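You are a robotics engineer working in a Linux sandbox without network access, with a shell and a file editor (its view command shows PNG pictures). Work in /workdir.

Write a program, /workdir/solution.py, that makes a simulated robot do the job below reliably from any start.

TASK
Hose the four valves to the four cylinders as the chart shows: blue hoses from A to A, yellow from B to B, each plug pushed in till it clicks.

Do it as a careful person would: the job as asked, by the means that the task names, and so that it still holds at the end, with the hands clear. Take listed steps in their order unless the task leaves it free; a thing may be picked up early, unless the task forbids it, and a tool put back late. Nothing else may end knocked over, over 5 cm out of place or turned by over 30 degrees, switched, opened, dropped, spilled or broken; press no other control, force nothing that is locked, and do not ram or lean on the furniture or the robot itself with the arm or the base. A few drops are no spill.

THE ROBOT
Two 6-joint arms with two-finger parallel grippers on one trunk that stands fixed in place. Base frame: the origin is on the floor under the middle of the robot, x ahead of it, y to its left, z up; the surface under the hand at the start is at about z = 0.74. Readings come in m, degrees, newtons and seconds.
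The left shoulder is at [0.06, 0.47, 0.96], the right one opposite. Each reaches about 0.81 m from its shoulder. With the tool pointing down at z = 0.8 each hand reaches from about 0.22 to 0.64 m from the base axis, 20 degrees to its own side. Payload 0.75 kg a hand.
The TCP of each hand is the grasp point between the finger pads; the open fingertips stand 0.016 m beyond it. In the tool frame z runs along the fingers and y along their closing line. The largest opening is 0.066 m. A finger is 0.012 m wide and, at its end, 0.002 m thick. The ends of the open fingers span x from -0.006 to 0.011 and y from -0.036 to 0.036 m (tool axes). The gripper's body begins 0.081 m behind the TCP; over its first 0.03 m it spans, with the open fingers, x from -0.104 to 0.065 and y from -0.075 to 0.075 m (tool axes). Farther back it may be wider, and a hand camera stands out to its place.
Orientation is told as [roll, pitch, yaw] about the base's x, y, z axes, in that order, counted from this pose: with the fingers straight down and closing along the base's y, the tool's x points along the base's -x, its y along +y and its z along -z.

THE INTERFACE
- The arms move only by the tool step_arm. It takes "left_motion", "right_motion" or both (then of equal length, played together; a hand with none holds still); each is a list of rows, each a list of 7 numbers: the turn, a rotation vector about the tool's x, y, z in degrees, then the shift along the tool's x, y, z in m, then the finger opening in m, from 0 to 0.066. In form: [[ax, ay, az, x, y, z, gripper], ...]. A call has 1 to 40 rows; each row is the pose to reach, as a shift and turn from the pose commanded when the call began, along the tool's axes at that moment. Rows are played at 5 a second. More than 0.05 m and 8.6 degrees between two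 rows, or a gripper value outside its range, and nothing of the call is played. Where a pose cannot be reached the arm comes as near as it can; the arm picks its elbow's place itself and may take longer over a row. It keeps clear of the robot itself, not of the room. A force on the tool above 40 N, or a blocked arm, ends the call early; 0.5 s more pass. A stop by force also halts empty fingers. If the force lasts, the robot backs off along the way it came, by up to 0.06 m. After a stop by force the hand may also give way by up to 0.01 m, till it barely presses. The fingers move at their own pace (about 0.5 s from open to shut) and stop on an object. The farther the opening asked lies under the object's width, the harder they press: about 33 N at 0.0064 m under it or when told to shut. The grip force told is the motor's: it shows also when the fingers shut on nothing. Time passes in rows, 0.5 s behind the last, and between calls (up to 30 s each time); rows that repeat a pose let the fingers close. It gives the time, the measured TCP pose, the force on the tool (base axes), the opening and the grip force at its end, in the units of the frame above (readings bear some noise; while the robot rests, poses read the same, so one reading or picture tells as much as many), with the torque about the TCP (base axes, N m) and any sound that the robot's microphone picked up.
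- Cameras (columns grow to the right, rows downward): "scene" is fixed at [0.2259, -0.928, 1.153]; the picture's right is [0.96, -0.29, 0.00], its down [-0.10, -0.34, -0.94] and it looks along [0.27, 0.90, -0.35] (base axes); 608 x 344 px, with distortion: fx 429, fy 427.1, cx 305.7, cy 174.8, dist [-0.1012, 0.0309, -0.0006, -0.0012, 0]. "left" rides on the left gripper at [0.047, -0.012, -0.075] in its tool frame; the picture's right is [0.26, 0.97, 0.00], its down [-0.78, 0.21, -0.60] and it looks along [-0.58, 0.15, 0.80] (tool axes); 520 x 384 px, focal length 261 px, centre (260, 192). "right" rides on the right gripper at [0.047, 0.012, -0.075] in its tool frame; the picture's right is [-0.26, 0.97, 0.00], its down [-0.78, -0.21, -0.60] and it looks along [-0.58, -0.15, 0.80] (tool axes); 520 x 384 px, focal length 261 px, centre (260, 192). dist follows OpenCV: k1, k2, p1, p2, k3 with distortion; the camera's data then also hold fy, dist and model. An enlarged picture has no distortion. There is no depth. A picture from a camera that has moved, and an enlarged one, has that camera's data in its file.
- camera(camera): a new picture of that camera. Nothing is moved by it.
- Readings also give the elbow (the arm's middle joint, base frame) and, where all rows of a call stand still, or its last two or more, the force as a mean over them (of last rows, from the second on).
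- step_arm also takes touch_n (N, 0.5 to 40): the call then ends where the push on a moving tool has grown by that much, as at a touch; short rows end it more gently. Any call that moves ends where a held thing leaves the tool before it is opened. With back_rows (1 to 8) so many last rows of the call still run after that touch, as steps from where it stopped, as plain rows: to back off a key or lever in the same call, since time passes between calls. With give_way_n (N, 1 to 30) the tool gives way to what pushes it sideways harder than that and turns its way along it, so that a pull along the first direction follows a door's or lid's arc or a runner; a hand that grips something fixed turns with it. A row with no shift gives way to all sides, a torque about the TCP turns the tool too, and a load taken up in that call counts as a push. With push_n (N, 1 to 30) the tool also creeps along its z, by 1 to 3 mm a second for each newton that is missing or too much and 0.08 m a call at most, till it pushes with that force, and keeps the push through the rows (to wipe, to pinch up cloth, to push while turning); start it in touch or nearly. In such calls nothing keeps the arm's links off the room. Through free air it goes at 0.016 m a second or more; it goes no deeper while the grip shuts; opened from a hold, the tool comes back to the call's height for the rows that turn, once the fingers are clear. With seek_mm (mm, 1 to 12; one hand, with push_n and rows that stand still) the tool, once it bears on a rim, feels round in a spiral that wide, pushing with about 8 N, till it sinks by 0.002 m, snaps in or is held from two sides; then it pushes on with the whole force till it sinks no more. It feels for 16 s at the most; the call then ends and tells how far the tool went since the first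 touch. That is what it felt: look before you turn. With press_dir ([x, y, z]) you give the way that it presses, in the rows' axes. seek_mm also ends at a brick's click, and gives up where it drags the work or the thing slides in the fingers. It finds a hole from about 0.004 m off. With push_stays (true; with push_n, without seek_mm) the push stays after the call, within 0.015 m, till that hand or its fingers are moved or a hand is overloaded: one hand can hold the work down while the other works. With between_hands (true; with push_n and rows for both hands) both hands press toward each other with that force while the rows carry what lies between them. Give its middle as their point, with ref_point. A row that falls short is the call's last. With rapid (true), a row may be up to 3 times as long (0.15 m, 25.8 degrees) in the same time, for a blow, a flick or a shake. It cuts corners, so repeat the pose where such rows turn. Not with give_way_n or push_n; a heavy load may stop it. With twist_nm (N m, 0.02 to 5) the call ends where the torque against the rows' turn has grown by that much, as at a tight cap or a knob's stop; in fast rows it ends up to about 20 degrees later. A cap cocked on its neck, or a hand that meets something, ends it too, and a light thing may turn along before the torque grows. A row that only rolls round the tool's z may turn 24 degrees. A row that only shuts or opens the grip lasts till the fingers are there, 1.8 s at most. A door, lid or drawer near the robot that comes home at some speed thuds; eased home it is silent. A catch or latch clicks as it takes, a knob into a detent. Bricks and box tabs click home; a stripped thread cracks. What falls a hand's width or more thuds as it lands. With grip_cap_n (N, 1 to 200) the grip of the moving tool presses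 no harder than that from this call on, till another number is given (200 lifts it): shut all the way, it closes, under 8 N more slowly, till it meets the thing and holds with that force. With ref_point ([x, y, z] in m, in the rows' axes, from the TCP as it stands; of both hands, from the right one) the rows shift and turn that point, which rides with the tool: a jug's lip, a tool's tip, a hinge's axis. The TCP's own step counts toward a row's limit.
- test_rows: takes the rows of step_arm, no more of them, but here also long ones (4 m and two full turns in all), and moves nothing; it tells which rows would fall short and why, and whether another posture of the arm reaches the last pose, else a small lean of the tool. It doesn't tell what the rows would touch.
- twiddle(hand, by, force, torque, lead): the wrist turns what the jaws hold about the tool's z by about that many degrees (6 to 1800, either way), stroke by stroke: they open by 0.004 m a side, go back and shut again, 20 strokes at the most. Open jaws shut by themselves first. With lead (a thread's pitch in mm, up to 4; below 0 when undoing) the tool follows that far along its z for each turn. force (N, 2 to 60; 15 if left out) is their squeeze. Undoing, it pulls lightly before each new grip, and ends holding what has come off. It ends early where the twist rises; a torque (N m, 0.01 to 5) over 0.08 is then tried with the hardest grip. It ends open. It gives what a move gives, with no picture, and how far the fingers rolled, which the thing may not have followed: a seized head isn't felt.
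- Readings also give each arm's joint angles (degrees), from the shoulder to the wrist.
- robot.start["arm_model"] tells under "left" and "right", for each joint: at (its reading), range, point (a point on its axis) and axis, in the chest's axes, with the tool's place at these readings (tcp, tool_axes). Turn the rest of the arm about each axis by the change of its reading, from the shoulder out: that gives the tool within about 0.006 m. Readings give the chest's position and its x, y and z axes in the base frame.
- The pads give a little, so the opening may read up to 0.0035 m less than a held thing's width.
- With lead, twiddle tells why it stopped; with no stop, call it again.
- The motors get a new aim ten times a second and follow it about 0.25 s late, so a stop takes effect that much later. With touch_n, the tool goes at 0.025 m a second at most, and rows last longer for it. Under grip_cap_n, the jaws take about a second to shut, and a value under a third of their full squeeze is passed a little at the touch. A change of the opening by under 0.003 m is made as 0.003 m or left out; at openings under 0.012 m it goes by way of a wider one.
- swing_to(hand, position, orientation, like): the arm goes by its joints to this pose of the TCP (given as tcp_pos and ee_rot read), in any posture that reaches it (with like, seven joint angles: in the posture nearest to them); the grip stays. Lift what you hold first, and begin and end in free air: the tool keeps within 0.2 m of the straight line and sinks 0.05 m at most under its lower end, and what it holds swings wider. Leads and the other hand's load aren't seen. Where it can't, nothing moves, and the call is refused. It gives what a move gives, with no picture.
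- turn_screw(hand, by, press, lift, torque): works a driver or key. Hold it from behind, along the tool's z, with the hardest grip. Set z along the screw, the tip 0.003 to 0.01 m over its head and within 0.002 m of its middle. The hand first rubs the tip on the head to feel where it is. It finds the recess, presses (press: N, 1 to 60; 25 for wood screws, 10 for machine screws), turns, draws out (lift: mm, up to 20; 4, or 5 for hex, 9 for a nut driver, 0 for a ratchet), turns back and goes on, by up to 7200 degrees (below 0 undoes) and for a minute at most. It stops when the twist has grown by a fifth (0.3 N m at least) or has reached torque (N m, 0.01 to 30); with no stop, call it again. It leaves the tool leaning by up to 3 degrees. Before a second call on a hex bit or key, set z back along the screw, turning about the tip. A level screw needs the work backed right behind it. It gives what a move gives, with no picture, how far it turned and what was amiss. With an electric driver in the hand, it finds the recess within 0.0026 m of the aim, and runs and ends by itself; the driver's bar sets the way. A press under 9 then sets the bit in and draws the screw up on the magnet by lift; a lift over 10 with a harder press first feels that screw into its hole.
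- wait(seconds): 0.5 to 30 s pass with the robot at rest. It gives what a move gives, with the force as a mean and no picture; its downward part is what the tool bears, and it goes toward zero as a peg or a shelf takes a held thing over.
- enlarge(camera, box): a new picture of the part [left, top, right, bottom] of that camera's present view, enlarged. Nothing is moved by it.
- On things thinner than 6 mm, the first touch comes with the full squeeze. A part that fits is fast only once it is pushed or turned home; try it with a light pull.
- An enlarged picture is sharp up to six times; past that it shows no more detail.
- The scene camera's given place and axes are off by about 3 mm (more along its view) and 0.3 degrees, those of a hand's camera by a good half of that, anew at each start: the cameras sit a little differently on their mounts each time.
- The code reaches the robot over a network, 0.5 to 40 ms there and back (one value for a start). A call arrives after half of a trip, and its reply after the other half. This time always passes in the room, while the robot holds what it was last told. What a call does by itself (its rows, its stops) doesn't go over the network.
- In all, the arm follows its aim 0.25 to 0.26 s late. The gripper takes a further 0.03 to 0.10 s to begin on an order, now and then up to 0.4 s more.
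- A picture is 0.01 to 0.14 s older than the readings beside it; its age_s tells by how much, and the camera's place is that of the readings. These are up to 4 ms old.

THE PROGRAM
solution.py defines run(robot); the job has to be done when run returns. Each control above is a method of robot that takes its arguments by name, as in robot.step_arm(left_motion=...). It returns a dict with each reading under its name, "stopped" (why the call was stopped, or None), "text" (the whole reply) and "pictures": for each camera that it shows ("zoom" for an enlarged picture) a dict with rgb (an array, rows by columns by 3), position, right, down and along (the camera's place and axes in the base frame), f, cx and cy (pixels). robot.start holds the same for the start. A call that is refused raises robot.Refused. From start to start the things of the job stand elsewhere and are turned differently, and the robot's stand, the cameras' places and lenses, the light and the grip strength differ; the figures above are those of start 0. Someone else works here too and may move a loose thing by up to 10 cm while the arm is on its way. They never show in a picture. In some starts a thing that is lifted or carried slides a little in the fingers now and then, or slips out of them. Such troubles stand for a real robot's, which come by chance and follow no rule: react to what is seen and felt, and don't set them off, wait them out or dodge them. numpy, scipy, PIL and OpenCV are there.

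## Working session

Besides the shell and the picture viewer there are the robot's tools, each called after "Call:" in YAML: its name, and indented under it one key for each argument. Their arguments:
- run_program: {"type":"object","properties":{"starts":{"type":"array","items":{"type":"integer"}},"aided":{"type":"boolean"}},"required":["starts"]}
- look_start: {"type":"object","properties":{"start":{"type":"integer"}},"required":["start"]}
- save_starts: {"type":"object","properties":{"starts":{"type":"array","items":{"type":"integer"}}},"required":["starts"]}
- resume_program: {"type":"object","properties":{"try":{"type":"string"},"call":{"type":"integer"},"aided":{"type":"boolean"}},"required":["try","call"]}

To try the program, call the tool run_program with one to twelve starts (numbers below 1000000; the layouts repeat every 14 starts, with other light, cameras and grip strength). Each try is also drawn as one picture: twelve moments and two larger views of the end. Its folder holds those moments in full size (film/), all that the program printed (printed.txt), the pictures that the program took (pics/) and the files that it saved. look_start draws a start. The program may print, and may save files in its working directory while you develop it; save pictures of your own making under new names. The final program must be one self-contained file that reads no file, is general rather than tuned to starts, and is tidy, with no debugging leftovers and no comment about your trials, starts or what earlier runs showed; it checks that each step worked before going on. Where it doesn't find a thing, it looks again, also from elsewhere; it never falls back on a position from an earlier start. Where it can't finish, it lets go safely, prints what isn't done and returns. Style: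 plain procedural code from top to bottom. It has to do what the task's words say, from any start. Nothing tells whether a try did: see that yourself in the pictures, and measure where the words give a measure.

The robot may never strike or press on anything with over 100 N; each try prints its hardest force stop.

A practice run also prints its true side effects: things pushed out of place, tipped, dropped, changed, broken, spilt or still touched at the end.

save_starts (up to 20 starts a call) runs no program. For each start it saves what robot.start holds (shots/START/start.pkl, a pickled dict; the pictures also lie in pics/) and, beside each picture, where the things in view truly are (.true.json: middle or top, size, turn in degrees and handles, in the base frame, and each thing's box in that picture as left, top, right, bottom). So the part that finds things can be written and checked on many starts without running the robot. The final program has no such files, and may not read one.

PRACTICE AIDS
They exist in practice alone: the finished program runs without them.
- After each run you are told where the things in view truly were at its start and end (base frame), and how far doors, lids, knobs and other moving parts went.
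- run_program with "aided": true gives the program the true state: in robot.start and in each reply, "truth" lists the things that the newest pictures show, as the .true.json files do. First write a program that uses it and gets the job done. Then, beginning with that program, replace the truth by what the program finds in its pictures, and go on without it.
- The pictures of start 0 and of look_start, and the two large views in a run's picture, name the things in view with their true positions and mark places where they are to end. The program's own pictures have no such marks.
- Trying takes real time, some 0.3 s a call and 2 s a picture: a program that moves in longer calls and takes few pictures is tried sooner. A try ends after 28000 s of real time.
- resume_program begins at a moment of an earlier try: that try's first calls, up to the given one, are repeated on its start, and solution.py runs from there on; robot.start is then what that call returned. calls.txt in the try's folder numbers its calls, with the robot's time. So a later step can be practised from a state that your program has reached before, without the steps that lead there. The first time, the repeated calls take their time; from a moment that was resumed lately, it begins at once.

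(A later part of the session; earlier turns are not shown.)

```bash
cd /workdir && cat src/a_arm.py
```

```text
"""Hoses four valves to four cylinders with two arms.

Both arms are first calibrated against the plate, so that they work in one true frame. For each
hose, one hand takes a plug off the table and lets the other plug hang, the second hand takes that
one, and each hand pushes its plug home. Lengths are in metres and angles in degrees.
"""
import functools
import itertools
from types import SimpleNamespace

import cv2
import numpy as np
from scipy.optimize import least_squares, linear_sum_assignment
from scipy.spatial.transform import Rotation

MM = 0.001
TABLE = 0.74
UP = np.array([0.0, 0.0, 1.0])
HANDS = ("left", "right")
OTHER = {"left": "right", "right": "left"}
SIDE = {"left": 1, "right": -1}

job = SimpleNamespace()


class Setback(Exception):
    """A step didn't work; the job goes on from the state that things are in."""


# ---------------------------------------------------------------- geometry

def unit(v):
    v = np.asarray(v, float)
    return v / np.linalg.norm(v, axis=-1, keepdims=True)


def rot_y(angle):
    c, s = np.cos(np.radians(angle)), np.sin(np.radians(angle))
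    return np.array([[c, 0, s], [0, 1, 0], [-s, 0, c]])


def rot_z(angle):
    c, s = np.cos(np.radians(angle)), np.sin(np.radians(angle))
    return np.array([[c, -s, 0], [s, c, 0], [0, 0, 1]])


def rot(vector):
    return cv2.Rodrigues(np.radians(np.asarray(vector, float)))[0]


def turn(A, B):
    """The rotation vector that takes axes A to axes B, in A's axes."""
    return Rotation.from_matrix(A.T @ B).as_rotvec(degrees=True)


def angle_between(a, b):
    return np.degrees(np.arccos(np.clip(unit(a) @ unit(b), -1, 1)))


def level(azimuth):
    return rot_z(azimuth)[:, 0]


def azimuth_of(v):
    return np.degrees(np.arctan2(v[1], v[0]))


def wrap(angle):
    return (angle + 180) % 360 - 180


def slanted(axis, toward, slant):
    """Tool axes whose z leans from `axis` toward `toward`, with the camera on the side of `axis`."""
    toward = unit(toward - axis * (axis @ toward))
    c, s = np.cos(np.radians(slant)), np.sin(np.radians(slant))
    x, z = s * axis - c * toward, c * axis + s * toward
    return np.c_[x, np.cross(z, x), z]


# ---------------------------------------------------------------- the arms

UPPER_ARM, FOREARM, HAND_LENGTH = np.array([0.0595, 0, 0.3]), 0.3, 0.1998
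JOINT_LOW = np.array([-170, -100, 25, -170, 12, -170])
JOINT_HIGH = np.array([170, 68, 172, 170, 122, 170])
JOINT_PLAY = np.array([0.22, 0.1, 0.5, 0.17, 0.17, 0.23])
JOINT_SAG = np.array([0, 2.4, 1.4, 3.8, 2.1, 0])  # degrees for a metre of lever
JOINT_STIFFNESS = np.array([43, 220, 227, 62, 56, 10.4])  # N m for a radian
TOOL_DOWN = np.diag([-1.0, 1.0, -1.0])
WIDE_OPEN = 0.066


def shoulder(hand):
    return np.array([0.06, 0.47 * SIDE[hand], 0.96])


def heading(hand, point):
    return azimuth_of(point - shoulder(hand))


def read_pose(hand, q):
    """The tool pose that the robot reports at joint readings q."""
    s = -SIDE[hand]
    R = rot_z(s * q[0]) @ rot_y(q[1])
    p = shoulder(hand) + R @ UPPER_ARM
    R = R @ rot_y(q[2])
    p = p + R[:, 2] * FOREARM
    R = R @ rot_z(s * q[3]) @ rot_y(q[4]) @ rot_z(s * q[5])
    return p + R[:, 2] * HAND_LENGTH, R


def read_joints(hand, p, R):
    """Both wrist postures that give this reported pose; none if it is out of reach."""
    s, upper = -SIDE[hand], np.linalg.norm(UPPER_ARM)
    w = p - R[:, 2] * HAND_LENGTH - shoulder(hand)
    cosine = (w @ w - upper ** 2 - FOREARM ** 2) / (2 * upper * FOREARM)
    if abs(cosine) > 1:
        return []
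    bend, crank = np.arccos(cosine), np.arctan2(UPPER_ARM[0], UPPER_ARM[2])
    lift = np.arctan2(np.hypot(w[0], w[1]), w[2]) - np.arctan2(FOREARM * np.sin(bend), upper + FOREARM * cosine)
    yaw, pitch, elbow = azimuth_of(w), np.degrees(lift - crank), np.degrees(bend + crank)
    M = (rot_z(yaw) @ rot_y(pitch + elbow)).T @ R
    swivel, wrist, roll = azimuth_of(M[:, 2]), angle_between(M[:, 2], UP), azimuth_of([-M[2, 0], M[2, 1]])
    return [np.array([s * yaw, pitch, elbow, s * wrap(swivel + flip), sign * wrist, s * wrap(roll + flip)])
            for flip, sign in ((0, 1), (180, -1))]


def nearest(postures, q):
    return min(postures, key=lambda c: np.abs(c - q).sum())


def true_pose(hand, q, errors=None):
    """The tool's true pose; errors are six joint offsets and the shift and turn of the shoulder."""
    e = job.arm[hand].errors if errors is None else errors
    p, R = read_pose(hand, q + e[:6])
    B = rot(e[9:12])
    return shoulder(hand) + e[6:9] * MM + B @ (p - shoulder(hand)), B @ R


def posture(hand, p, R):
    """The joint readings, with the wrist bent the usual way, that put the tool truly at this pose; or None."""
    e = job.arm[hand].errors
    B = rot(e[9:12])
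    found = read_joints(hand, shoulder(hand) + B.T @ (p - shoulder(hand) - e[6:9] * MM), B.T @ R)
    return found[0] - e[:6] if found else None


def reach(hand, p, R):
    q = posture(hand, p, R)
    if ease(q) < -6:
        raise Setback("a pose is out of reach")
    return q


def ease(q):
    """By how many degrees a posture keeps off the joints' ends, the full stretch and the wrist's dead point."""
    return -np.inf if q is None else min((q - JOINT_LOW).min(), (JOINT_HIGH - q).min())


def reported(hand):
    R = Rotation.from_euler("xyz", job.reply[hand + "_ee_rot"], degrees=True).as_matrix() @ TOOL_DOWN
    return np.array(job.reply[hand + "_tcp_pos"]), R


def joints(hand):
    q = np.delete(job.reply[hand + "_joint angles"], 2)
    return nearest(read_joints(hand, *reported(hand)) or [q], q)


def pose(hand):
    return true_pose(hand, joints(hand))


def opening(hand):
    return job.reply[hand + "_opening"]


def jacobian(hand, q):
    """The tool's shift and turn for a radian of each joint."""
    p, R = read_pose(hand, q)
    moved = [read_pose(hand, q + np.degrees(d)) for d in 1e-5 * np.eye(6)]
    return np.array([np.r_[a - p, (A @ R.T)[[2, 0, 1], [1, 2, 0]]] for a, A in moved]).T / 1e-5


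def lead(hand, q, way=0):
    """How far the command has to lead the joints against gravity, and against friction when they turn that way."""
    lever = jacobian(hand, q)[2]
    return JOINT_SAG * lever + way * (JOINT_PLAY + [0, 1.17 * abs(lever[1]), 0, 0, 0, 0])


# ---------------------------------------------------------------- motion

def play(paths):
    """Plays lists of commanded joint angles, one list for each moving hand."""
    length = max(len(path) for path in paths.values())
    for first in range(0, length, 40):
        motions = {}
        for hand, path in paths.items():
            arm, path = job.arm[hand], (list(path) + [path[-1]] * length)[first:min(first + 40, length)]
            p0, R0 = read_pose(hand, arm.command)
            motions[hand + "_motion"] = [np.r_[turn(R0, R), R0.T @ (p - p0), arm.opening].tolist()
                                         for p, R in (read_pose(hand, q) for q in path)]
            arm.command = path[-1]
        job.reply = job.robot.step_arm(**motions)
        note('play', {h: job.arm[h].command for h in paths})  #DEV
        extra()  #DEV
        job.sounds += job.reply.get("heard") or ""
        if job.reply["stopped"] or "commanded pose" in job.reply["text"] or "short" in job.reply["text"]:
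            for hand in paths:
                job.arm[hand].command, job.arm[hand].in_step = joints(hand) + lead(hand, joints(hand)), False
            raise Setback(job.reply["stopped"] or "the arm fell short")
    for hand in paths:  #DEV
        if np.abs(job.arm[hand].command - joints(hand)).max() > 15: dbg('BRANCH', hand, job.arm[hand].command, joints(hand))  #DEV


def swing(hand, q):
    """Goes to a posture by a move that also makes the commanded pose known."""
    command = q + lead(hand, q)
    p, R = read_pose(hand, command)
    angles = Rotation.from_matrix(R @ TOOL_DOWN).as_euler("xyz", degrees=True)
    job.reply = job.robot.swing_to(hand=hand, position=p.tolist(), orientation=angles.tolist(),
                                   like=np.insert(command, 2, 0).tolist())
    extra()  #DEV
    job.arm[hand].in_step = not job.reply["stopped"]
    job.arm[hand].command = command if job.arm[hand].in_step else joints(hand)


def get_in_step(hand):
    """After a stop the commanded pose is known only roughly; in free air this makes it known again."""
    if not job.arm[hand].in_step:
        swing(hand, joints(hand))


def row_size(hand, start, end, step):
    (a, A), (b, B) = read_pose(hand, start), read_pose(hand, end)
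    return max(np.linalg.norm(b - a) / step, np.linalg.norm(turn(A, B)) / 8, np.abs(end - start).max() / 12)


def rows_needed(hand, start, end, step):
    path = np.linspace(start, end, 5)
    return int(4.2 * max(row_size(hand, a, b, step) for a, b in zip(path, path[1:]))) + 1


def straight(hand, start, end, count):
    """Postures between two that keep the TCP on a straight line while the wrist's joints turn evenly."""
    path = np.linspace(start, end, count + 1)[1:]
    for q, goal in zip(path, np.linspace(read_pose(hand, start)[0], read_pose(hand, end)[0], count + 1)[1:]):
        for _ in range(3):
            J = jacobian(hand, q)[:3, :3]
            q[:3] += np.degrees(np.linalg.solve(J.T @ J + 0.003 * np.eye(3), J.T @ (goal - read_pose(hand, q)[0])))
            q[:3] = np.clip(q[:3], np.minimum(JOINT_LOW, end)[:3], np.maximum(JOINT_HIGH, end)[:3])
    return path


def travel(routes, step=0.035):
    """Moves one or both arms through lists of postures, leg by leg in step with each other."""
    paths = {hand: [job.arm[hand].command] for hand in routes}
    for leg in range(max(len(route) for route in routes.values())):
        ends = {hand: route[min(leg, len(route) - 1)] for hand, route in routes.items()}
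        ends = {hand: q + lead(hand, q) for hand, q in ends.items()}
        count = max(rows_needed(hand, paths[hand][-1], ends[hand], step) for hand in routes)
        while True:
            legs = {hand: [path[-1], *straight(hand, path[-1], ends[hand], count)] for hand, path in paths.items()}
            if all(row_size(hand, a, b, 1.3 * step) < 1 for hand in legs for a, b in zip(legs[hand], legs[hand][1:])):
                break
            count += count // 4 + 1
        for hand, path in paths.items():
            path.extend(legs[hand][1:])
            job.arm[hand].bias = np.zeros(6)
    play({hand: path[1:] + path[-1:] for hand, path in paths.items()})


def follow(hand, route, step=0.008):
    """Moves an arm closely through postures, making up for each joint's friction."""
    arm, last = job.arm[hand], joints(hand)
    path = [arm.command]
    for goal in route:
        arm.way = np.where(np.abs(goal - last) > 0.02, np.sign(goal - last), arm.way)
        for q in np.linspace(last, goal, rows_needed(hand, last, goal, step) + 1)[1:]:
            end = q + lead(hand, q, arm.way) + arm.bias
            path.extend(np.linspace(path[-1], end, rows_needed(hand, path[-1], end, 0.03) + 1)[1:])
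        last = goal
    play({hand: path[1:] + path[-1:]})


def settle(hand, p, R, along):
    """Comes to a true pose with each joint turning the way it will go on along that direction."""
    goal = reach(hand, p, R)
    run_up = goal - 0.4 * np.where(reach(hand, p - 0.005 * along, R) <= goal, 1, -1)
    follow(hand, [run_up, (run_up + goal) / 2, goal], 0.012)
    note('settle', hand, (pose(hand)[0] - p) * 1000, joints(hand) - goal)  #DEV
    job.arm[hand].bias += 0.4 * np.clip(goal - joints(hand), -1, 1)


def pressing(hand, q, point, force):
    """The command that leads the joints past a posture so far that an upward force, and no twist, bears on a point."""
    J = jacobian(hand, q)
    torques = J.T @ np.r_[force * UP, np.cross(point - true_pose(hand, q)[0], force * UP)]
    way = np.linalg.solve(J.T @ J + 1e-4 * np.eye(6), J[2]) * np.sign(force)
    return q + lead(hand, q, np.clip(way / 0.7, -1, 1)) + np.degrees(torques / JOINT_STIFFNESS)


def press(hand, q, point, force, rows=3):
    arm = job.arm[hand]
    end = pressing(hand, q, point, force) + arm.bias
    rows = max(rows, rows_needed(hand, arm.command, end, 0.015))
    play({hand: np.linspace(arm.command, end, rows + 1)[1:]})


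def glide(hand, p, R, step=0.008):
    """Goes in a straight line to a true pose."""
    start, axes = pose(hand)
    count = int(np.linalg.norm(p - start) / step) + 1
    follow(hand, [reach(hand, start + k * (p - start), axes @ rot(k * turn(axes, R)))
                  for k in np.arange(1, count + 1) / count], 1.5 * step)


def grip(hand, width):
    job.arm[hand].opening = width
    play({hand: [job.arm[hand].command] * 3})


def pause(seconds):
    job.reply = job.robot.wait(seconds=seconds)


def begin(robot):
    job.robot, job.reply, job.arm, job.views = robot, robot.start, {}, []
    job.plate, job.sounds, job.seated, job.finder, job.missed = None, "", set(), {}, []
    for hand in HANDS:
        p, R = reported(hand)
        picture = robot.start["pictures"][hand]
        mount = R.T @ (picture["position"] - p), R.T @ np.c_[picture["right"], picture["down"], picture["along"]]
        job.arm[hand] = SimpleNamespace(command=joints(hand), opening=WIDE_OPEN, mount=mount, errors=np.zeros(18),
                                        way=np.zeros(6), bias=np.zeros(6), in_step=False, plug=None)


# ---------------------------------------------------------------- pictures

def camera_pose(hand, q, errors=None):
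    """A hand camera's true place and axes; the last six errors are the shift and turn of its mount."""
    e = job.arm[hand].errors if errors is None else errors
    p, R = true_pose(hand, q, e)
    place, axes = job.arm[hand].mount
    return p + R @ (place + e[12:15] * MM), R @ rot(e[15:18]) @ axes


def developed(hand, shot):
    """A hand camera's picture with the true pose from which it was taken."""
    place, axes = job.arm[hand].mount
    R = np.c_[shot["right"], shot["down"], shot["along"]] @ axes.T
    q = nearest(read_joints(hand, shot["position"] - R @ place, R) or [joints(hand)], joints(hand))
    return SimpleNamespace(rgb=shot["rgb"], f=shot["f"], centre=np.array([shot["cx"], shot["cy"]]),
                           n=getattr(job.robot, 'n', 0),  #DEV
                           q=q, camera=camera_pose(hand, q))


def shoot(hand):
    return developed(hand, job.robot.camera(camera=hand)["pictures"][hand])


def close_up(hand, point, radius):
    """An enlarged picture round a point, or as near to it as the camera sees."""
    whole = job.robot.start["pictures"][hand]
    place, axes = camera_pose(hand, joints(hand))
    x, size = (point - place) @ axes, np.array(whole["rgb"].shape[1::-1])
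    scale = whole["f"] / max(x[2], MM)
    half = size / 2 * np.clip(2 * radius * scale / size[1], 1 / 6, 1)
    middle = np.clip(x[:2] * scale + [whole["cx"], whole["cy"]], half, size - half)
    box = np.rint(np.r_[middle - half, middle + half]).astype(int).tolist()
    return developed(hand, job.robot.enlarge(camera=hand, box=box)["pictures"]["zoom"])


def project(picture, points, camera=None):
    place, axes = camera or picture.camera
    x = (points - place) @ axes
    return x[..., :2] / np.maximum(x[..., 2:], 1e-6) * picture.f + picture.centre


def rays(picture, pixels, camera=None):
    return np.c_[(pixels - picture.centre) / picture.f, np.ones(len(pixels))] @ (camera or picture.camera)[1].T


def inside(picture, pixels, margin=0):
    return np.all((pixels > margin) & (pixels < np.array(picture.rgb.shape[1::-1]) - margin), axis=-1)


def smooth(image, sigma):
    return cv2.GaussianBlur(image.astype(np.float32), (0, 0), sigma)


def sample(image, pixels):
    u = np.clip(pixels - 0.5, -9, 9999).astype(np.float32)
    return cv2.remap(image, u[..., 0], u[..., 1], cv2.INTER_LINEAR, borderMode=cv2.BORDER_REPLICATE)


def aimed(hand, R, target, distance, pixel=(0, -60)):
    """Where the tool must be for its camera to see the target at a pixel, counted from the middle."""
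    place, axes = job.arm[hand].mount
    return target - R @ (place + distance * axes @ unit([*pixel, job.robot.start["pictures"][hand]["f"]]))


def peak_offset(before, at, after):
    return np.clip(0.5 * (before - after) / np.minimum(before - 2 * at + after, -1e-6), -1, 1)
```

```bash
cd /workdir && cat src/f_job.py
```

```text
# ---------------------------------------------------------------- held plugs

def plug_of(hand):
    p, R = pose(hand)
    return p + R @ job.arm[hand].plug[0], R @ job.arm[hand].plug[1]


def stem_end(hand):
    centre, axis = plug_of(hand)
    return centre + STEM_END * axis


def holds(hand):
    return job.arm[hand].plug is not None and opening(hand) > MM


def close_on(hand, centre, axis):
    """Shuts the fingers on a plug, which they bring to their middle plane."""
    p, R = pose(hand)
    job.arm[hand].plug = R.T @ (centre - p) * [1, 0, 1], unit(R.T @ axis * [1, 0, 1])
    grip(hand, 0)
    dbg('closed', hand, opening(hand), describe(hand))  #DEV
    if not 0.005 < opening(hand) < 0.015:
        let_go(hand)
        raise Setback("the fingers didn't close on a plug")


def let_go(hand):
    job.arm[hand].plug = None
    grip(hand, AJAR)


def back_off(hand):
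    p, R = pose(hand)
    glide(hand, p - 0.04 * R[:, 2] + 0.015 * UP, R, 0.015)


def measure_held(hand, colour):
    """Measures how the plug sits in the fingers; gives the picture."""
    (p, R), (centre, axis) = pose(hand), plug_of(hand)
    picture = close_up(hand, centre + 0.006 * axis, 0.03)

    def fit(shift, tilt):
        start, lean = centre + shift * MM * axis, rot(tilt * R[:, 1]) @ axis
        return fit_plug([picture], colour, start, lean, lambda c, a: np.r_[
            (c - start) @ R / MM / [4, 0.8, 4], np.degrees(a - lean) @ R / [2.5, 1, 2.5]], (p, R))

    c, a, share = fit(0, 0)
    if share < 0.8:
        c, a, share = max((fit(*start) for start in itertools.product((0, 4, -4, 9), (0, 7, -7, 18, -18))),
                          key=lambda found: found[2] - 0.002 * angle_between(found[1], axis))
    log('held', hand, picture, colour, c, a)  #DEV
    dbg('held', hand, round(share, 2), np.round((c - centre) @ R * 1000, 1), np.round(np.degrees(a - axis) @ R, 1), opening(hand))  #DEV
    if share < 0.45:
        job.arm[hand].plug = job.arm[hand].plug[0], -UP
        raise Setback("the plug isn't where it should be in the fingers")
    job.arm[hand].plug = R.T @ (c - p), R.T @ a
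    return picture


def well_held(hand, port):
    centre, axis = job.arm[hand].plug
    slant = np.degrees(np.arctan2(axis[0], axis[2]))
    deeper, _, farther = (centre - held_at(slant)[0]) @ rot_y(slant) / MM
    return (opening(hand) > 0.009 and 38 < slant < 66 and abs(deeper) < 6 and abs(farther) < 7
            and best_approach(approaches(hand, port, (centre, axis)), job.seated)[0] < 400)


def rise(hand, height=0.92):
    p, R = pose(hand)
    if p[2] < height:
        travel({hand: [reach(hand, np.r_[p[:2], height], R)]})


def park(hand):
    rise(hand)
    travel({hand: [parked(hand)]})


# ---------------------------------------------------------------- taking a hose off the table

LOOKOUTS = ((150, 260), (270, 300), (30, 300), (150, 380))


def grasp_pose(plug, way, slant, yaw, roll):
    axis = way * level(azimuth_of(plug.axis) + yaw)
    R = rot(roll * axis) @ slanted(axis, -UP, slant)
    return plug.centre - R @ held_at(slant, (1.5 - 0.1 * abs(roll)) * MM)[0], R


def grasps(hand, plug, wanted):
    """The ways to take a lying plug, each with its cost; a way other than the wanted one needs a second take."""
    found = []
    for way, slant, yaw, roll in itertools.product((1, -1), (*SLANTS, 90), (0, -10, 10, -20, 20), (0, -8, 8, -16, 16)):
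        p, R = grasp_pose(plug, way, slant, yaw, roll)
        room = min(ease(posture(hand, p + height * UP, R)) for height in (0, 0.1))
        if room > 0 and off_platform(hand, pressing(hand, posture(hand, p, R), p, -3)):
            cost = 0.1 * max(10 - room, 0) ** 2 + 0.01 * yaw ** 2 + 0.015 * roll ** 2 + 3 * (slant != wanted)
            found.append((cost + 30 * (way < 0 or slant == 90), (way, slant, yaw, roll)))
    return found


def pick(hand, colour, plug, how):
    p, R = grasp_pose(plug, *how)
    job.arm[hand].opening = AJAR
    travel({hand: [reach(hand, p + height * UP, R) for height in (0.1, 0.04)]})
    picture = close_up(hand, plug.centre, 0.04)
    score, centre, axis = spot_plug(picture, colour, plug.centre, plug.axis, 0.012, (-10, 0, 10))
    centre, axis, share = fit_plug([picture], colour, centre, axis, lying)
    log('pick', hand, picture, colour, centre, axis)  #DEV
    dbg('pick', hand, how, round(score, 2), round(share, 2), np.round((centre - plug.centre) * 1000, 1), axis)  #DEV
    if score < 0.5 or share < 0.5 or angle_between(axis, plug.axis) > 15:
        raise Setback("the plug isn't where it was")
    plug.centre, plug.axis = centre, axis
    p, R = grasp_pose(plug, *how)
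    settle(hand, p + 0.018 * UP, R, -UP)
    glide(hand, p, R)
    dbg('at plug', np.round((pose(hand)[0] - p) * 1000, 1))  #DEV
    if np.linalg.norm(pose(hand)[0] - p) > 0.006:
        job.arm[hand].in_step = False
        raise Setback("the fingers don't get down to the plug")
    close_on(hand, centre, axis)
    glide(hand, p + 0.06 * UP, R, 0.015)


def fetch(colour, slants):
    """Looks for a loose hose of this colour and takes it by a plug."""
    for (x, y), hand in itertools.product(LOOKOUTS, sorted(HANDS, key=lambda h: h != job.finder.get(colour))):
        R = slanted(level(-90 * SIDE[hand]), -UP, SLANTS[0])
        q = posture(hand, aimed(hand, R, on_plate(x, y * SIDE[hand], 6), 0.3, (0, -100)), R)
        if ease(q) < 0:
            continue
        job.arm[hand].opening = WIDE_OPEN
        travel({hand: [q]})
        picture = shoot(hand)
        choices = [(cost + 150 * plug.clutter + 40 * plug.centre[0]
                    + 20 * sum(np.linalg.norm(plug.centre - spot) < 0.01 for spot in job.missed), plug, how)
                   for plug in plugs_on_table(picture, colour) for cost, how in grasps(hand, plug, slants[hand])]
        log('survey', hand, picture, colour, None, None)  #DEV
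        if choices:
            _, plug, how = min(choices, key=lambda choice: choice[0])
            job.finder[colour] = hand
            job.missed.append(plug.centre)
            return pick(hand, colour, plug, how)
        park(hand)
    raise Setback(f"no loose {colour} hose is in sight and reach")


# ---------------------------------------------------------------- taking the second plug

def find_upright(hand, colour, centre, radius):
    """The middle and axis of a plug that hangs or stands within a radius of this place."""
    picture = close_up(hand, centre, radius + 0.022)
    scales = (0.75, 0.87, 1, 1.15, 1.3) if radius > 0.03 else (0.93, 1, 1.07)
    score, start, _ = spot_plug(picture, colour, centre, -UP, radius, (0,), scales)
    centre, axis, share = fit_plug([picture], colour, start, -UP, lambda c, a: np.r_[
        (c - start) / (radius / 3 + 0.002), np.degrees(a + UP) / 3])
    log('upright', hand, picture, colour, centre, axis)  #DEV
    dbg('upright', hand, round(score, 2), round(share, 2), np.round(centre, 4), axis)  #DEV
    if score < 0.5 or share < 0.45:
        raise Setback("no upright plug shows")
    return centre, axis


def take_upright(hand, colour, centre, azimuth, held):
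    """Closes a hand from the side on a plug that hangs or stands."""
    along = level(azimuth)
    p, R = upright(held, centre - STEM_END * UP, azimuth)
    job.arm[hand].opening = AJAR
    settle(hand, p - 0.03 * along, R, along)
    for _ in range(4):
        centre, axis = find_upright(hand, colour, centre, 0.012)
        p, R = upright(held, centre - STEM_END * UP, azimuth)
        dbg('  off', np.round((p - pose(hand)[0]) @ rot_z(azimuth) * 1000, 1))  #DEV
        if np.all(np.abs((p - pose(hand)[0]) @ rot_z(azimuth)) < np.array([2, 3.5, 2.5]) * MM):
            return close_on(hand, centre, axis)
        glide(hand, p, R)
    raise Setback("the plug keeps out of the fingers")


def hand_over(holder, colour, slant):
    """Lets the hose hang from one hand and takes its lower plug with the other."""
    hand, side = OTHER[holder], SIDE[holder]
    site = np.array([max(0.37, on_plate(60, 0, 0)[0]), 0.05 * side, TABLE + 0.18])
    R = slanted(level(-85 * side), -UP, 15)
    centre, axis = job.arm[holder].plug
    over = site + (0.325 + 0.04 * (R @ axis)[2]) * UP + 0.06 * R @ axis * [1, 1, 0] - R @ centre
    p = pose(holder)[0]
    aside = np.array([np.clip(p[0], 0.32, 0.43), side * np.clip(side * p[1], 0.02, 0.35), over[2]])
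    held, azimuth = held_at(slant, 2 * MM), 80 * side
    ready, axes = upright(held, site - STEM_END * UP - 0.09 * level(azimuth), azimuth)
    job.arm[hand].opening = WIDE_OPEN
    travel({holder: [reach(holder, aside, R), reach(holder, over, R)],
            hand: [parked(hand), reach(hand, ready, axes)]}, step=0.025)
    pause(1.5)
    measure_held(holder, colour)
    centre, _ = find_upright(hand, colour, site, 0.06)
    for _ in range(8):
        pause(0.5)
        last, (centre, _) = centre, find_upright(hand, colour, centre, 0.02)
        if np.abs((centre - last) @ rot_z(azimuth) * [0.3, 1, 1]).max() < 0.002:
            break
    dbg('hangs', np.round((centre - site) * 1000))  #DEV
    take_upright(hand, colour, centre, azimuth, held)
    measure_held(hand, colour)
    travel({holder: [reach(holder, over + [0, 0.09 * side, -0.07], R), beside(holder, centre + 0.03 * UP)]})


def beside(hand, point):
    """The easiest posture that holds the hand's plug upright a little way to its own side of a point."""
    held = job.arm[hand].plug if job.arm[hand].plug[1][0] > 0 else held_at(SLANTS[0])
    tip = point + [0, 0.15 * SIDE[hand], 0]
    poses = [upright(held, tip, -azimuth * SIDE[hand]) for azimuth in range(30, 91, 10)]
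    return reach(hand, *max(poses, key=lambda pose: min(ease(posture(hand, *pose)), 20) + 3 * abs(pose[1][1, 2])))


# ---------------------------------------------------------------- plugging in

def find_hole(hand, port, azimuth):
    """Feeds the stem of the held plug into a port; gives the place of the port's hole."""
    def over(point, height):
        return upright(job.arm[hand].plug, point + height * MM * UP, azimuth)

    place = hole = port_place(port)
    travel({hand: [reach(hand, *over(place, height)) for height in (70, 30)]})
    for offsets in ((0, 0), (0, 1.3), (0, -1.3), (0, 0), (0.7, -0.7)):
        settle(hand, *over(hole, 7), -UP)
        picture = measure_held(hand, COLOURS[port[2]])
        seen, share = fit_hole(picture, place)
        dbg('hole', round(share, 2), np.round((seen - place) @ rot_z(azimuth) * 1000, 1))  #DEV
        LOG[-1]['port'] = seen  #DEV
        hole = seen if share > 0.55 else place
        for offset in offsets:
            aim = hole + offset * MM * level(azimuth)
            settle(hand, *over(aim, 2.5), -UP)
            t0 = (stem_end(hand) - hole) @ rot_z(azimuth) * 1000  #DEV
            follow(hand, [reach(hand, *over(aim, height)) for height in (0, -2)])
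            t1 = (stem_end(hand) - hole) @ rot_z(azimuth) * 1000  #DEV
            press(hand, reach(hand, *over(aim, -3)), aim, -9)
            dbg('try', offset, t0.round(1), t1.round(1), np.round((stem_end(hand) - hole) @ rot_z(azimuth) * 1000, 1), np.round(job.reply[hand + '_force'] @ rot_z(azimuth)))  #DEV
            off = stem_end(hand) - hole
            if off[2] < -3.8 * MM and np.linalg.norm(off[:2]) < 4 * MM:
                return hole
            glide(hand, *over(aim, 6))
    raise Setback("the stem doesn't find the hole")


def push_home(hand, hole, azimuth):
    """Pushes a plug whose stem is in a hole ever harder, till it clicks or slides in the fingers."""
    q = reach(hand, *upright(job.arm[hand].plug, hole - 0.009 * UP, azimuth))
    start = stem_end(hand)
    for force in (14, 20, 25, 30, 34):
        press(hand, q, hole, -force)
        dbg('push', force, np.round((stem_end(hand) - hole) @ rot_z(azimuth) * 1000, 1), np.round(job.reply[hand + '_force'] @ rot_z(azimuth)), np.round(joints(hand) - q, 1), job.sounds)  #DEV
        off = stem_end(hand) - start
        if "snap" in job.sounds or off[2] < -0.011 or np.linalg.norm(off[:2]) > 0.0025:
            break
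    press(hand, q, hole, 0, 4)


def plug_in(hand, port):
    colour = COLOURS[port[2]]
    cost, azimuth = best_approach(approaches(hand, port, job.arm[hand].plug), job.seated)
    dbg('plug_in', hand, port, round(cost), azimuth, describe(hand))  #DEV
    if azimuth is None:
        raise Setback("the port is out of reach as the plug is held")
    hole = find_hole(hand, port, azimuth)
    slant = np.clip(angle_between(job.arm[hand].plug[1], UP), *SLANTS)
    job.sounds = ""
    for higher in (0, 0, 15 * MM, 15 * MM, None):
        try:
            push_home(hand, hole, azimuth)
        except Setback as setback:
            dbg('PUSH STOPPED', setback)  #DEV
            SETBACKS.append((job.reply['time_s'], 'push ' + str(setback)[30:50]))  #DEV
        let_go(hand)
        back_off(hand)
        get_in_step(hand)
        centre, axis = find_upright(hand, colour, hole + 0.012 * UP, 0.008)
        dbg('SEAT', port, job.sounds, np.round((centre - hole) * 1000, 1), np.round((centre - port_place(port)) * 1000, 1))  #DEV
        if "snap" in job.sounds:
            job.seated.add(port)
            return
        if higher is not None:
            SETBACKS.append((job.reply['time_s'], 'regrip'))  #DEV
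            middle, axis = held_at(slant, 3 * MM)
            take_upright(hand, colour, centre, azimuth, (middle + higher * axis, axis))
    raise Setback("the plug doesn't click")


def connect(ends):
    """Lays one hose; ends are (hand, port, slant) in the order of plugging."""
    colour, slants = COLOURS[ends[0][1][2]], {hand: slant for hand, _, slant in ends}
    (first, first_port, _), (second, second_port, _) = ends
    for _ in range(14):
        try:
            holders = [hand for hand in HANDS if holds(hand)]
            if second_port in job.seated:
                return True
            if first_port in job.seated:
                if second not in holders:
                    return False  # TODO
                plug_in(second, second_port)
                park(second)
            elif not holders:
                fetch(colour, slants)
            elif len(holders) == 1:
                hand_over(holders[0], colour, slants[OTHER[holders[0]]])
            elif ill_held := [hand for hand, port, _ in ends if not well_held(hand, port)]:
                dbg('ILL HELD', ill_held, [describe(h) for h in ill_held])  #DEV
                let_go(ill_held[0])
                back_off(ill_held[0])
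                park(ill_held[0])
            else:
                above = port_place(first_port) + 0.09 * UP
                _, azimuth = best_approach(approaches(first, first_port, job.arm[first].plug), job.seated)
                travel({first: [reach(first, *upright(job.arm[first].plug, above, azimuth))],
                        second: [beside(second, above)]})
                plug_in(first, first_port)
                park(first)
        except Setback as setback:
            dbg('SETBACK', setback)  #DEV
            SETBACKS.append((job.reply['time_s'], str(setback)[:40])); peek_all()  #DEV
            recover()
    return False


def recover():
    for hand in HANDS:
        try:
            if holds(hand):
                rise(hand, 0.87)
                get_in_step(hand)
            else:
                let_go(hand)
                rise(hand)
                get_in_step(hand)
                park(hand)
        except Setback:
            pass
```

```bash
cd /workdir && cat src/b_plate.py
```

```text
# ---------------------------------------------------------------- the plate

# The plate's frame starts on the table under the middle of its near edge. Its parts are in mm.
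VALVE_Y, CYLINDER_Y = (72, 24, -24, -72), (120, 40, -40, -120)
VALVE_X, CYLINDER_X = {"A": 92.5, "B": 46.5}, {"A": 166.5, "B": 244.6}
VALVE_TOP, CYLINDER_TOP = 53.0, 54.3
PLATE_LENGTH, PLATE_HALF_WIDTH = 296.4, 162.0
PLATE_MIDDLE = np.array([130, 0, 40]) * MM
SHADES = dict(table=(115, 118, 118), plate=(105, 103, 100), metal=(150, 148, 145), barrel=(150, 148, 145),
              blue=(40, 90, 145), black=(25, 25, 25), white=(200, 198, 190), orange=(215, 175, 135),
              collar=(185, 185, 183), hole=(70, 70, 70), steel=(95, 92, 88))


def plate_parts():
    """Boxes (x0, x1, y0, y1, z0, z1, shade) and upright rounds (x, y, radius, z0, z1, shade)."""
    boxes = [(0, PLATE_LENGTH, -PLATE_HALF_WIDTH, PLATE_HALF_WIDTH, 0, 6, "plate"),
             (31.4, 107, -97.2, 97.2, 6, 14.8, "metal")]
    rounds, ports = [], []
    for y in VALVE_Y:
        boxes += [(33.5, 105, y - 13.7, y + 13.7, 14.8, 35.7, "blue"),
                  (5.6, 33.5, y - 13.7, y + 13.7, 10.8, 35.7, "black"),
                  (8.3, 28.7, y - 13.3, y + 13.3, 35.7, 35.8, "white")]
        ports += [(x, y, VALVE_TOP) for x in VALVE_X.values()]
    for y in CYLINDER_Y:
        boxes += [(x - 11.8, x + 11.8, y - 14.7, y + 14.7, 6, 35.4, "metal") for x in CYLINDER_X.values()]
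        boxes += [(x - 8.2, x + 8.2, y + 18.8, y + 35.2, 6, 6.1, "white") for x in (166.6, 281.1)]
        boxes += [(178.3, 232.8, y - 11.8, y + 11.8, 11, 29.4, "barrel"),
                  (199.5, 221.8, y - 28.2, y + 28.2, 35.3, 35.8, "orange")]
        ports += [(x, y, CYLINDER_TOP) for x in CYLINDER_X.values()]
    for x, y, top in ports:
        rounds += [(x, y, 7.7, 35.5, top - 2.5, "steel"), (x, y, 8.1, top - 2.5, top, "collar"),
                   (x, y, 3.4, top, top + 0.05, "hole")]
    for s in (-1, 1):
        boxes += [(x - 9.2, x + 9.2, s * 116.1 - 9.2, s * 116.1 + 9.2, 6, 6.1, "white") for x in VALVE_X.values()]
        rounds += [(x, s * 147.8, 5.1, 6, 9.4, "black") for x in (13.6, 109.5)]
    return boxes, rounds


def plate_model():
    """The parts as arrays, with points and tangents along their upper edges."""
    boxes, rounds = plate_parts()
    edges = []
    for x0, x1, y0, y1, _, z, shade in boxes:
        corners = np.array([[x0, y0, z], [x1, y0, z], [x1, y1, z], [x0, y1, z]], float)
        for a, b in zip(corners, np.roll(corners, -1, axis=0)):
            count = max(3, int(np.linalg.norm(b - a) / (12 if shade == "plate" else 4)))
            if shade != "barrel":
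                edges += [(point, unit(b - a)) for point in np.linspace(a, b, count + 2)[1:-1]]
    for x, y, radius, _, z, shade in rounds:
        if shade != "steel":
            edges += [([x, y, z] + radius * level(a), level(a + 90)) for a in range(0, 360, 30)]
    names = [part[-1] for part in boxes + rounds] + ["table"]
    return SimpleNamespace(boxes=np.array([b[:6] for b in boxes]) * MM, rounds=np.array([r[:5] for r in rounds]) * MM,
                           names=np.array(names), shades=np.array([SHADES[name] for name in names], float),
                           points=np.array([e[0] for e in edges]) * MM, tangents=np.array([e[1] for e in edges]))


PLATE = plate_model()


def cast(origin, directions):
    """For each ray in the plate's frame: how far it gets, which part it meets, and whether on its top."""
    d = np.where(np.abs(directions) < 1e-9, 1e-9, directions)
    a, b = ((PLATE.boxes[:, k::2] - origin)[None] / d[:, None] for k in (0, 1))
    low = np.minimum(a, b)
    enter = low.max(2)
    on_box = np.where((enter <= np.maximum(a, b).min(2)) & (enter > 0), enter, np.inf)
    box_top = low[:, :, 2] >= enter
    offset = origin[:2] - PLATE.rounds[:, :2]
    square, cross = (d[:, :2] ** 2).sum(1)[:, None], d[:, :2] @ offset.T
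    gap = cross ** 2 - square * ((offset ** 2).sum(1) - PLATE.rounds[:, 2] ** 2)
    root = np.sqrt(np.maximum(gap, 0))
    a, b = ((PLATE.rounds[:, k] - origin[2]) / d[:, 2:] for k in (3, 4))
    enter = np.maximum((-cross - root) / square, np.minimum(a, b))
    leave = np.minimum((-cross + root) / square, np.maximum(a, b))
    on_round = np.where((gap > 0) & (enter <= leave) & (enter > 0), enter, np.inf)
    distance = np.c_[on_box, on_round, np.full(len(d), 1e3)]
    top = np.c_[box_top, np.minimum(a, b) >= enter, np.ones(len(d), bool)]
    ray, part = np.arange(len(d)), distance.argmin(1)
    return distance[ray, part], part, top[ray, part]


def visible_edges(picture, camera):
    """Edge points that should show, with their normals in the picture and the contrast to expect."""
    shown = np.flatnonzero(inside(picture, project(picture, PLATE.points, camera), 4))
    shown = shown[cast(camera[0], PLATE.points[shown] - camera[0])[0] > 0.995]
    points = PLATE.points[shown]
    pixels = project(picture, points, camera)
    normals = unit(project(picture, points + 1e-4 * PLATE.tangents[shown], camera) - pixels)[:, ::-1] * [1, -1]
    contrast, grey = 0, True
    for side in (1, -1):
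        _, part, top = cast(camera[0], rays(picture, pixels + 1.2 * side * normals, camera))
        contrast = contrast + side * np.log(PLATE.shades[part] * np.where(top, 1, 0.65)[:, None] + 15)
        grey = grey & np.isin(PLATE.names[part], ["metal", "barrel", "plate", "table"])
    strong = (np.linalg.norm(contrast, axis=1) > 0.5) & ~grey
    return points[strong], normals[strong], contrast[strong]


def find_edges(image, pixels, normals, contrast, search):
    """How far along each normal the expected edge lies, and how clear it is."""
    steps = np.arange(-search - 2, search + 2.01, 0.5)
    strip = sample(image, pixels[:, None] + steps[None, :, None] * normals[:, None])
    steps, size, rows = steps[2:-2], np.linalg.norm(contrast, axis=1), np.arange(len(pixels))
    change = np.log(strip[:, 4:] + 15) - np.log(strip[:, :-4] + 15)
    score = np.einsum("ijk,ik->ij", change, contrast / size[:, None])
    score -= 0.5 * np.sqrt(np.maximum((change ** 2).sum(2) - score ** 2, 0))
    peaks = (score >= np.roll(score, 1, 1)) & (score >= np.roll(score, -1, 1))
    best = (np.minimum(score, 0.45 * size[:, None]) * (1 - 0.5 * (steps / search) ** 2) * peaks).argmax(1)
    clear = np.clip((score[rows, best] / size - 0.08) / 0.2, 0, 1)
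    slope = np.einsum("ijk,ik->ij", strip[:, 4:] - strip[:, :-4], contrast)
    best = np.where(np.abs(np.arange(len(steps)) - best[:, None]) <= 2, slope, -np.inf).argmax(1)
    best = np.clip(best, 1, len(steps) - 2)
    return steps[best] + 0.5 * peak_offset(*(slope[rows, best + k] for k in (-1, 0, 1))), clear


def track_plate(picture, camera, searches=(10, 7, 5, 3, 2, 2)):
    """Refines a camera's pose in the plate's frame; also gives how many edge points fit, and their share."""
    def nudged(x):
        R = rot(np.degrees(x[3:]))
        return pivot + R @ (camera[0] - pivot) + x[:3], R @ camera[1]

    image, total = smooth(picture.rgb, 0.7), np.zeros(6)
    for search in searches:
        points, normals, contrast = visible_edges(picture, camera)
        if len(points) < 60:
            return camera, 0, 0
        pixels, pivot = project(picture, points, camera), points.mean(0)
        offsets, clear = find_edges(image, pixels, normals, contrast, search)
        goals = pixels + normals * offsets[:, None]
        stiffness = np.diag(np.repeat([search / 0.01, search / 0.08], 3) ** 2)
        for spread in (0.6, 0.6, 0.3, 0.3):
            pixels = project(picture, points, camera)
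            miss = ((goals - pixels) * normals).sum(1)
            J = np.stack([((project(picture, points, nudged(x)) - pixels) * normals).sum(1) / 1e-4
                          for x in 1e-4 * np.eye(6)], 1)
            weights = clear / (1 + (miss / (search * spread)) ** 2) ** 2
            x = np.linalg.solve(J.T @ (J * weights[:, None]) + stiffness, J.T @ (weights * miss) - stiffness @ total)
            total += x
            camera = nudged(x)
    fitting = (clear * (np.abs(miss) < 1)).sum()
    return camera, fitting, fitting / len(points)


def spot_plate(picture):
    """A rough pose of the plate, from the blue valves and the orange tags."""
    cell = 0.004
    xs, ys = np.arange(0.1, 0.9, cell), np.arange(-0.45, 0.45, cell)
    pixels = project(picture, np.stack(np.meshgrid(xs, ys, [TABLE + 0.035], indexing="ij"), -1)[:, :, 0])
    seen = inside(picture, pixels)
    flat = sample(smooth(np.log(picture.rgb + 15.0), 0.8), pixels)
    hue = flat[..., 2] - flat[..., 0]
    hue -= np.median(hue[seen]) if seen.any() else 0
    maps = dict(blue=np.clip((hue - 0.3) / 0.2, 0, 1), orange=np.clip((-hue - 0.12) / 0.1, 0, 1) * (hue > -0.7))
    grid = np.stack(np.meshgrid(*[np.arange(-48, 49) * cell] * 2, indexing="ij"), -1)
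    best = (-np.inf,)
    for yaw in range(-30, 31, 2):
        x, y = np.moveaxis(grid @ rot_z(yaw)[:2, :2] + PLATE_MIDDLE[:2], -1, 0)
        score = 0
        for name, found in maps.items():
            mask = smooth(sum((x > b[0]) & (x < b[1]) & (y > b[2]) & (y < b[3])
                              for b in PLATE.boxes[PLATE.names[:len(PLATE.boxes)] == name]), 1)
            score = score + cv2.filter2D(np.float32(found * seen), -1, mask - 0.8 * smooth(mask, 4),
                                         borderType=cv2.BORDER_CONSTANT)
        i, j = np.unravel_index(score.argmax(), score.shape)
        if score[i, j] > best[0]:
            best = score[i, j], np.array([xs[i], ys[j], TABLE]) - PLATE_MIDDLE[0] * level(yaw), rot_z(yaw)
    return best[1:]


def on_plate(x, y, z):
    return job.plate[0] + job.plate[1] @ np.array([x, y, z]) * MM


def note_plate(hand, picture, rough=False):
    """Measures the plate in a hand's picture and keeps that for the calibration; False if it doesn't show."""
    guesses = [job.plate] if job.plate else []
    if rough:
        origin, axes = spot_plate(picture)
        pitch = VALVE_Y[0] - VALVE_Y[1]
        guesses += [(origin + axes @ [x * MM, y * MM, 0], axes)
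                    for x, y in ((0, 0), (10, 0), (-10, 0), (0, 10), (0, -10), (0, pitch), (0, -pitch))]
    place, look = picture.camera
    camera, fitting, share = max((track_plate(picture, (axes.T @ (place - origin), axes.T @ look))
                                  for origin, axes in guesses), key=lambda result: result[1])
    if share < 0.6: dbg('  plate', hand, int(fitting), round(share, 2))  #DEV
    if fitting < 200 or share < 0.42:
        return False
    job.views.append((hand, picture.q, camera))
    return True


def calibrate():
    """Fits both arms' errors and the plate's pose to all views of the plate; gives the misses in mm."""
    spread = np.r_[500, 500, 1, 0.1, 0.1, 30, np.tile(np.repeat([3, 3, 2, 0.3, 1.5, 0.2], 3), 2)]
    noise = np.repeat([0.3, 0.06], 3)

    def unpack(x):
        return (x[:3] * MM + [0.3, 0, TABLE], rot(x[3:6])), dict(zip(HANDS, x[6:].reshape(2, -1)))

    def misses(x):
        (origin, axes), errors = unpack(x)
        rows = []
        for hand, q, (seen_place, seen_look) in job.views:
            place, look = camera_pose(hand, q, errors[hand])
            R = look @ seen_look.T
            shift = place + R @ (PLATE_MIDDLE - seen_place) - origin - axes @ PLATE_MIDDLE
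            rows.append(np.r_[shift / MM, np.degrees(cv2.Rodrigues(axes.T @ R)[0][:, 0])])
        return np.array(rows)

    x, weights = np.zeros(len(spread)), np.ones((len(job.views), 1))
    for _ in range(3):
        x = least_squares(lambda x: np.r_[(weights * misses(x) / noise).ravel(), x / spread], x, method="lm",
                          x_scale=np.minimum(spread, 3), ftol=1e-4).x
        weights = 1 / np.sqrt(1 + (misses(x) / noise / 3) ** 2).max(1, keepdims=True)
    job.plate, errors = unpack(x)
    for hand in HANDS:
        job.arm[hand].errors = errors[hand]
    if len(job.views) >= 14: dbg('  calibrated', np.round(x[:6], 2), np.round(np.linalg.norm(misses(x)[:, :3], axis=1), 1))  #DEV
    return np.linalg.norm(misses(x)[:, :3], axis=1)
```

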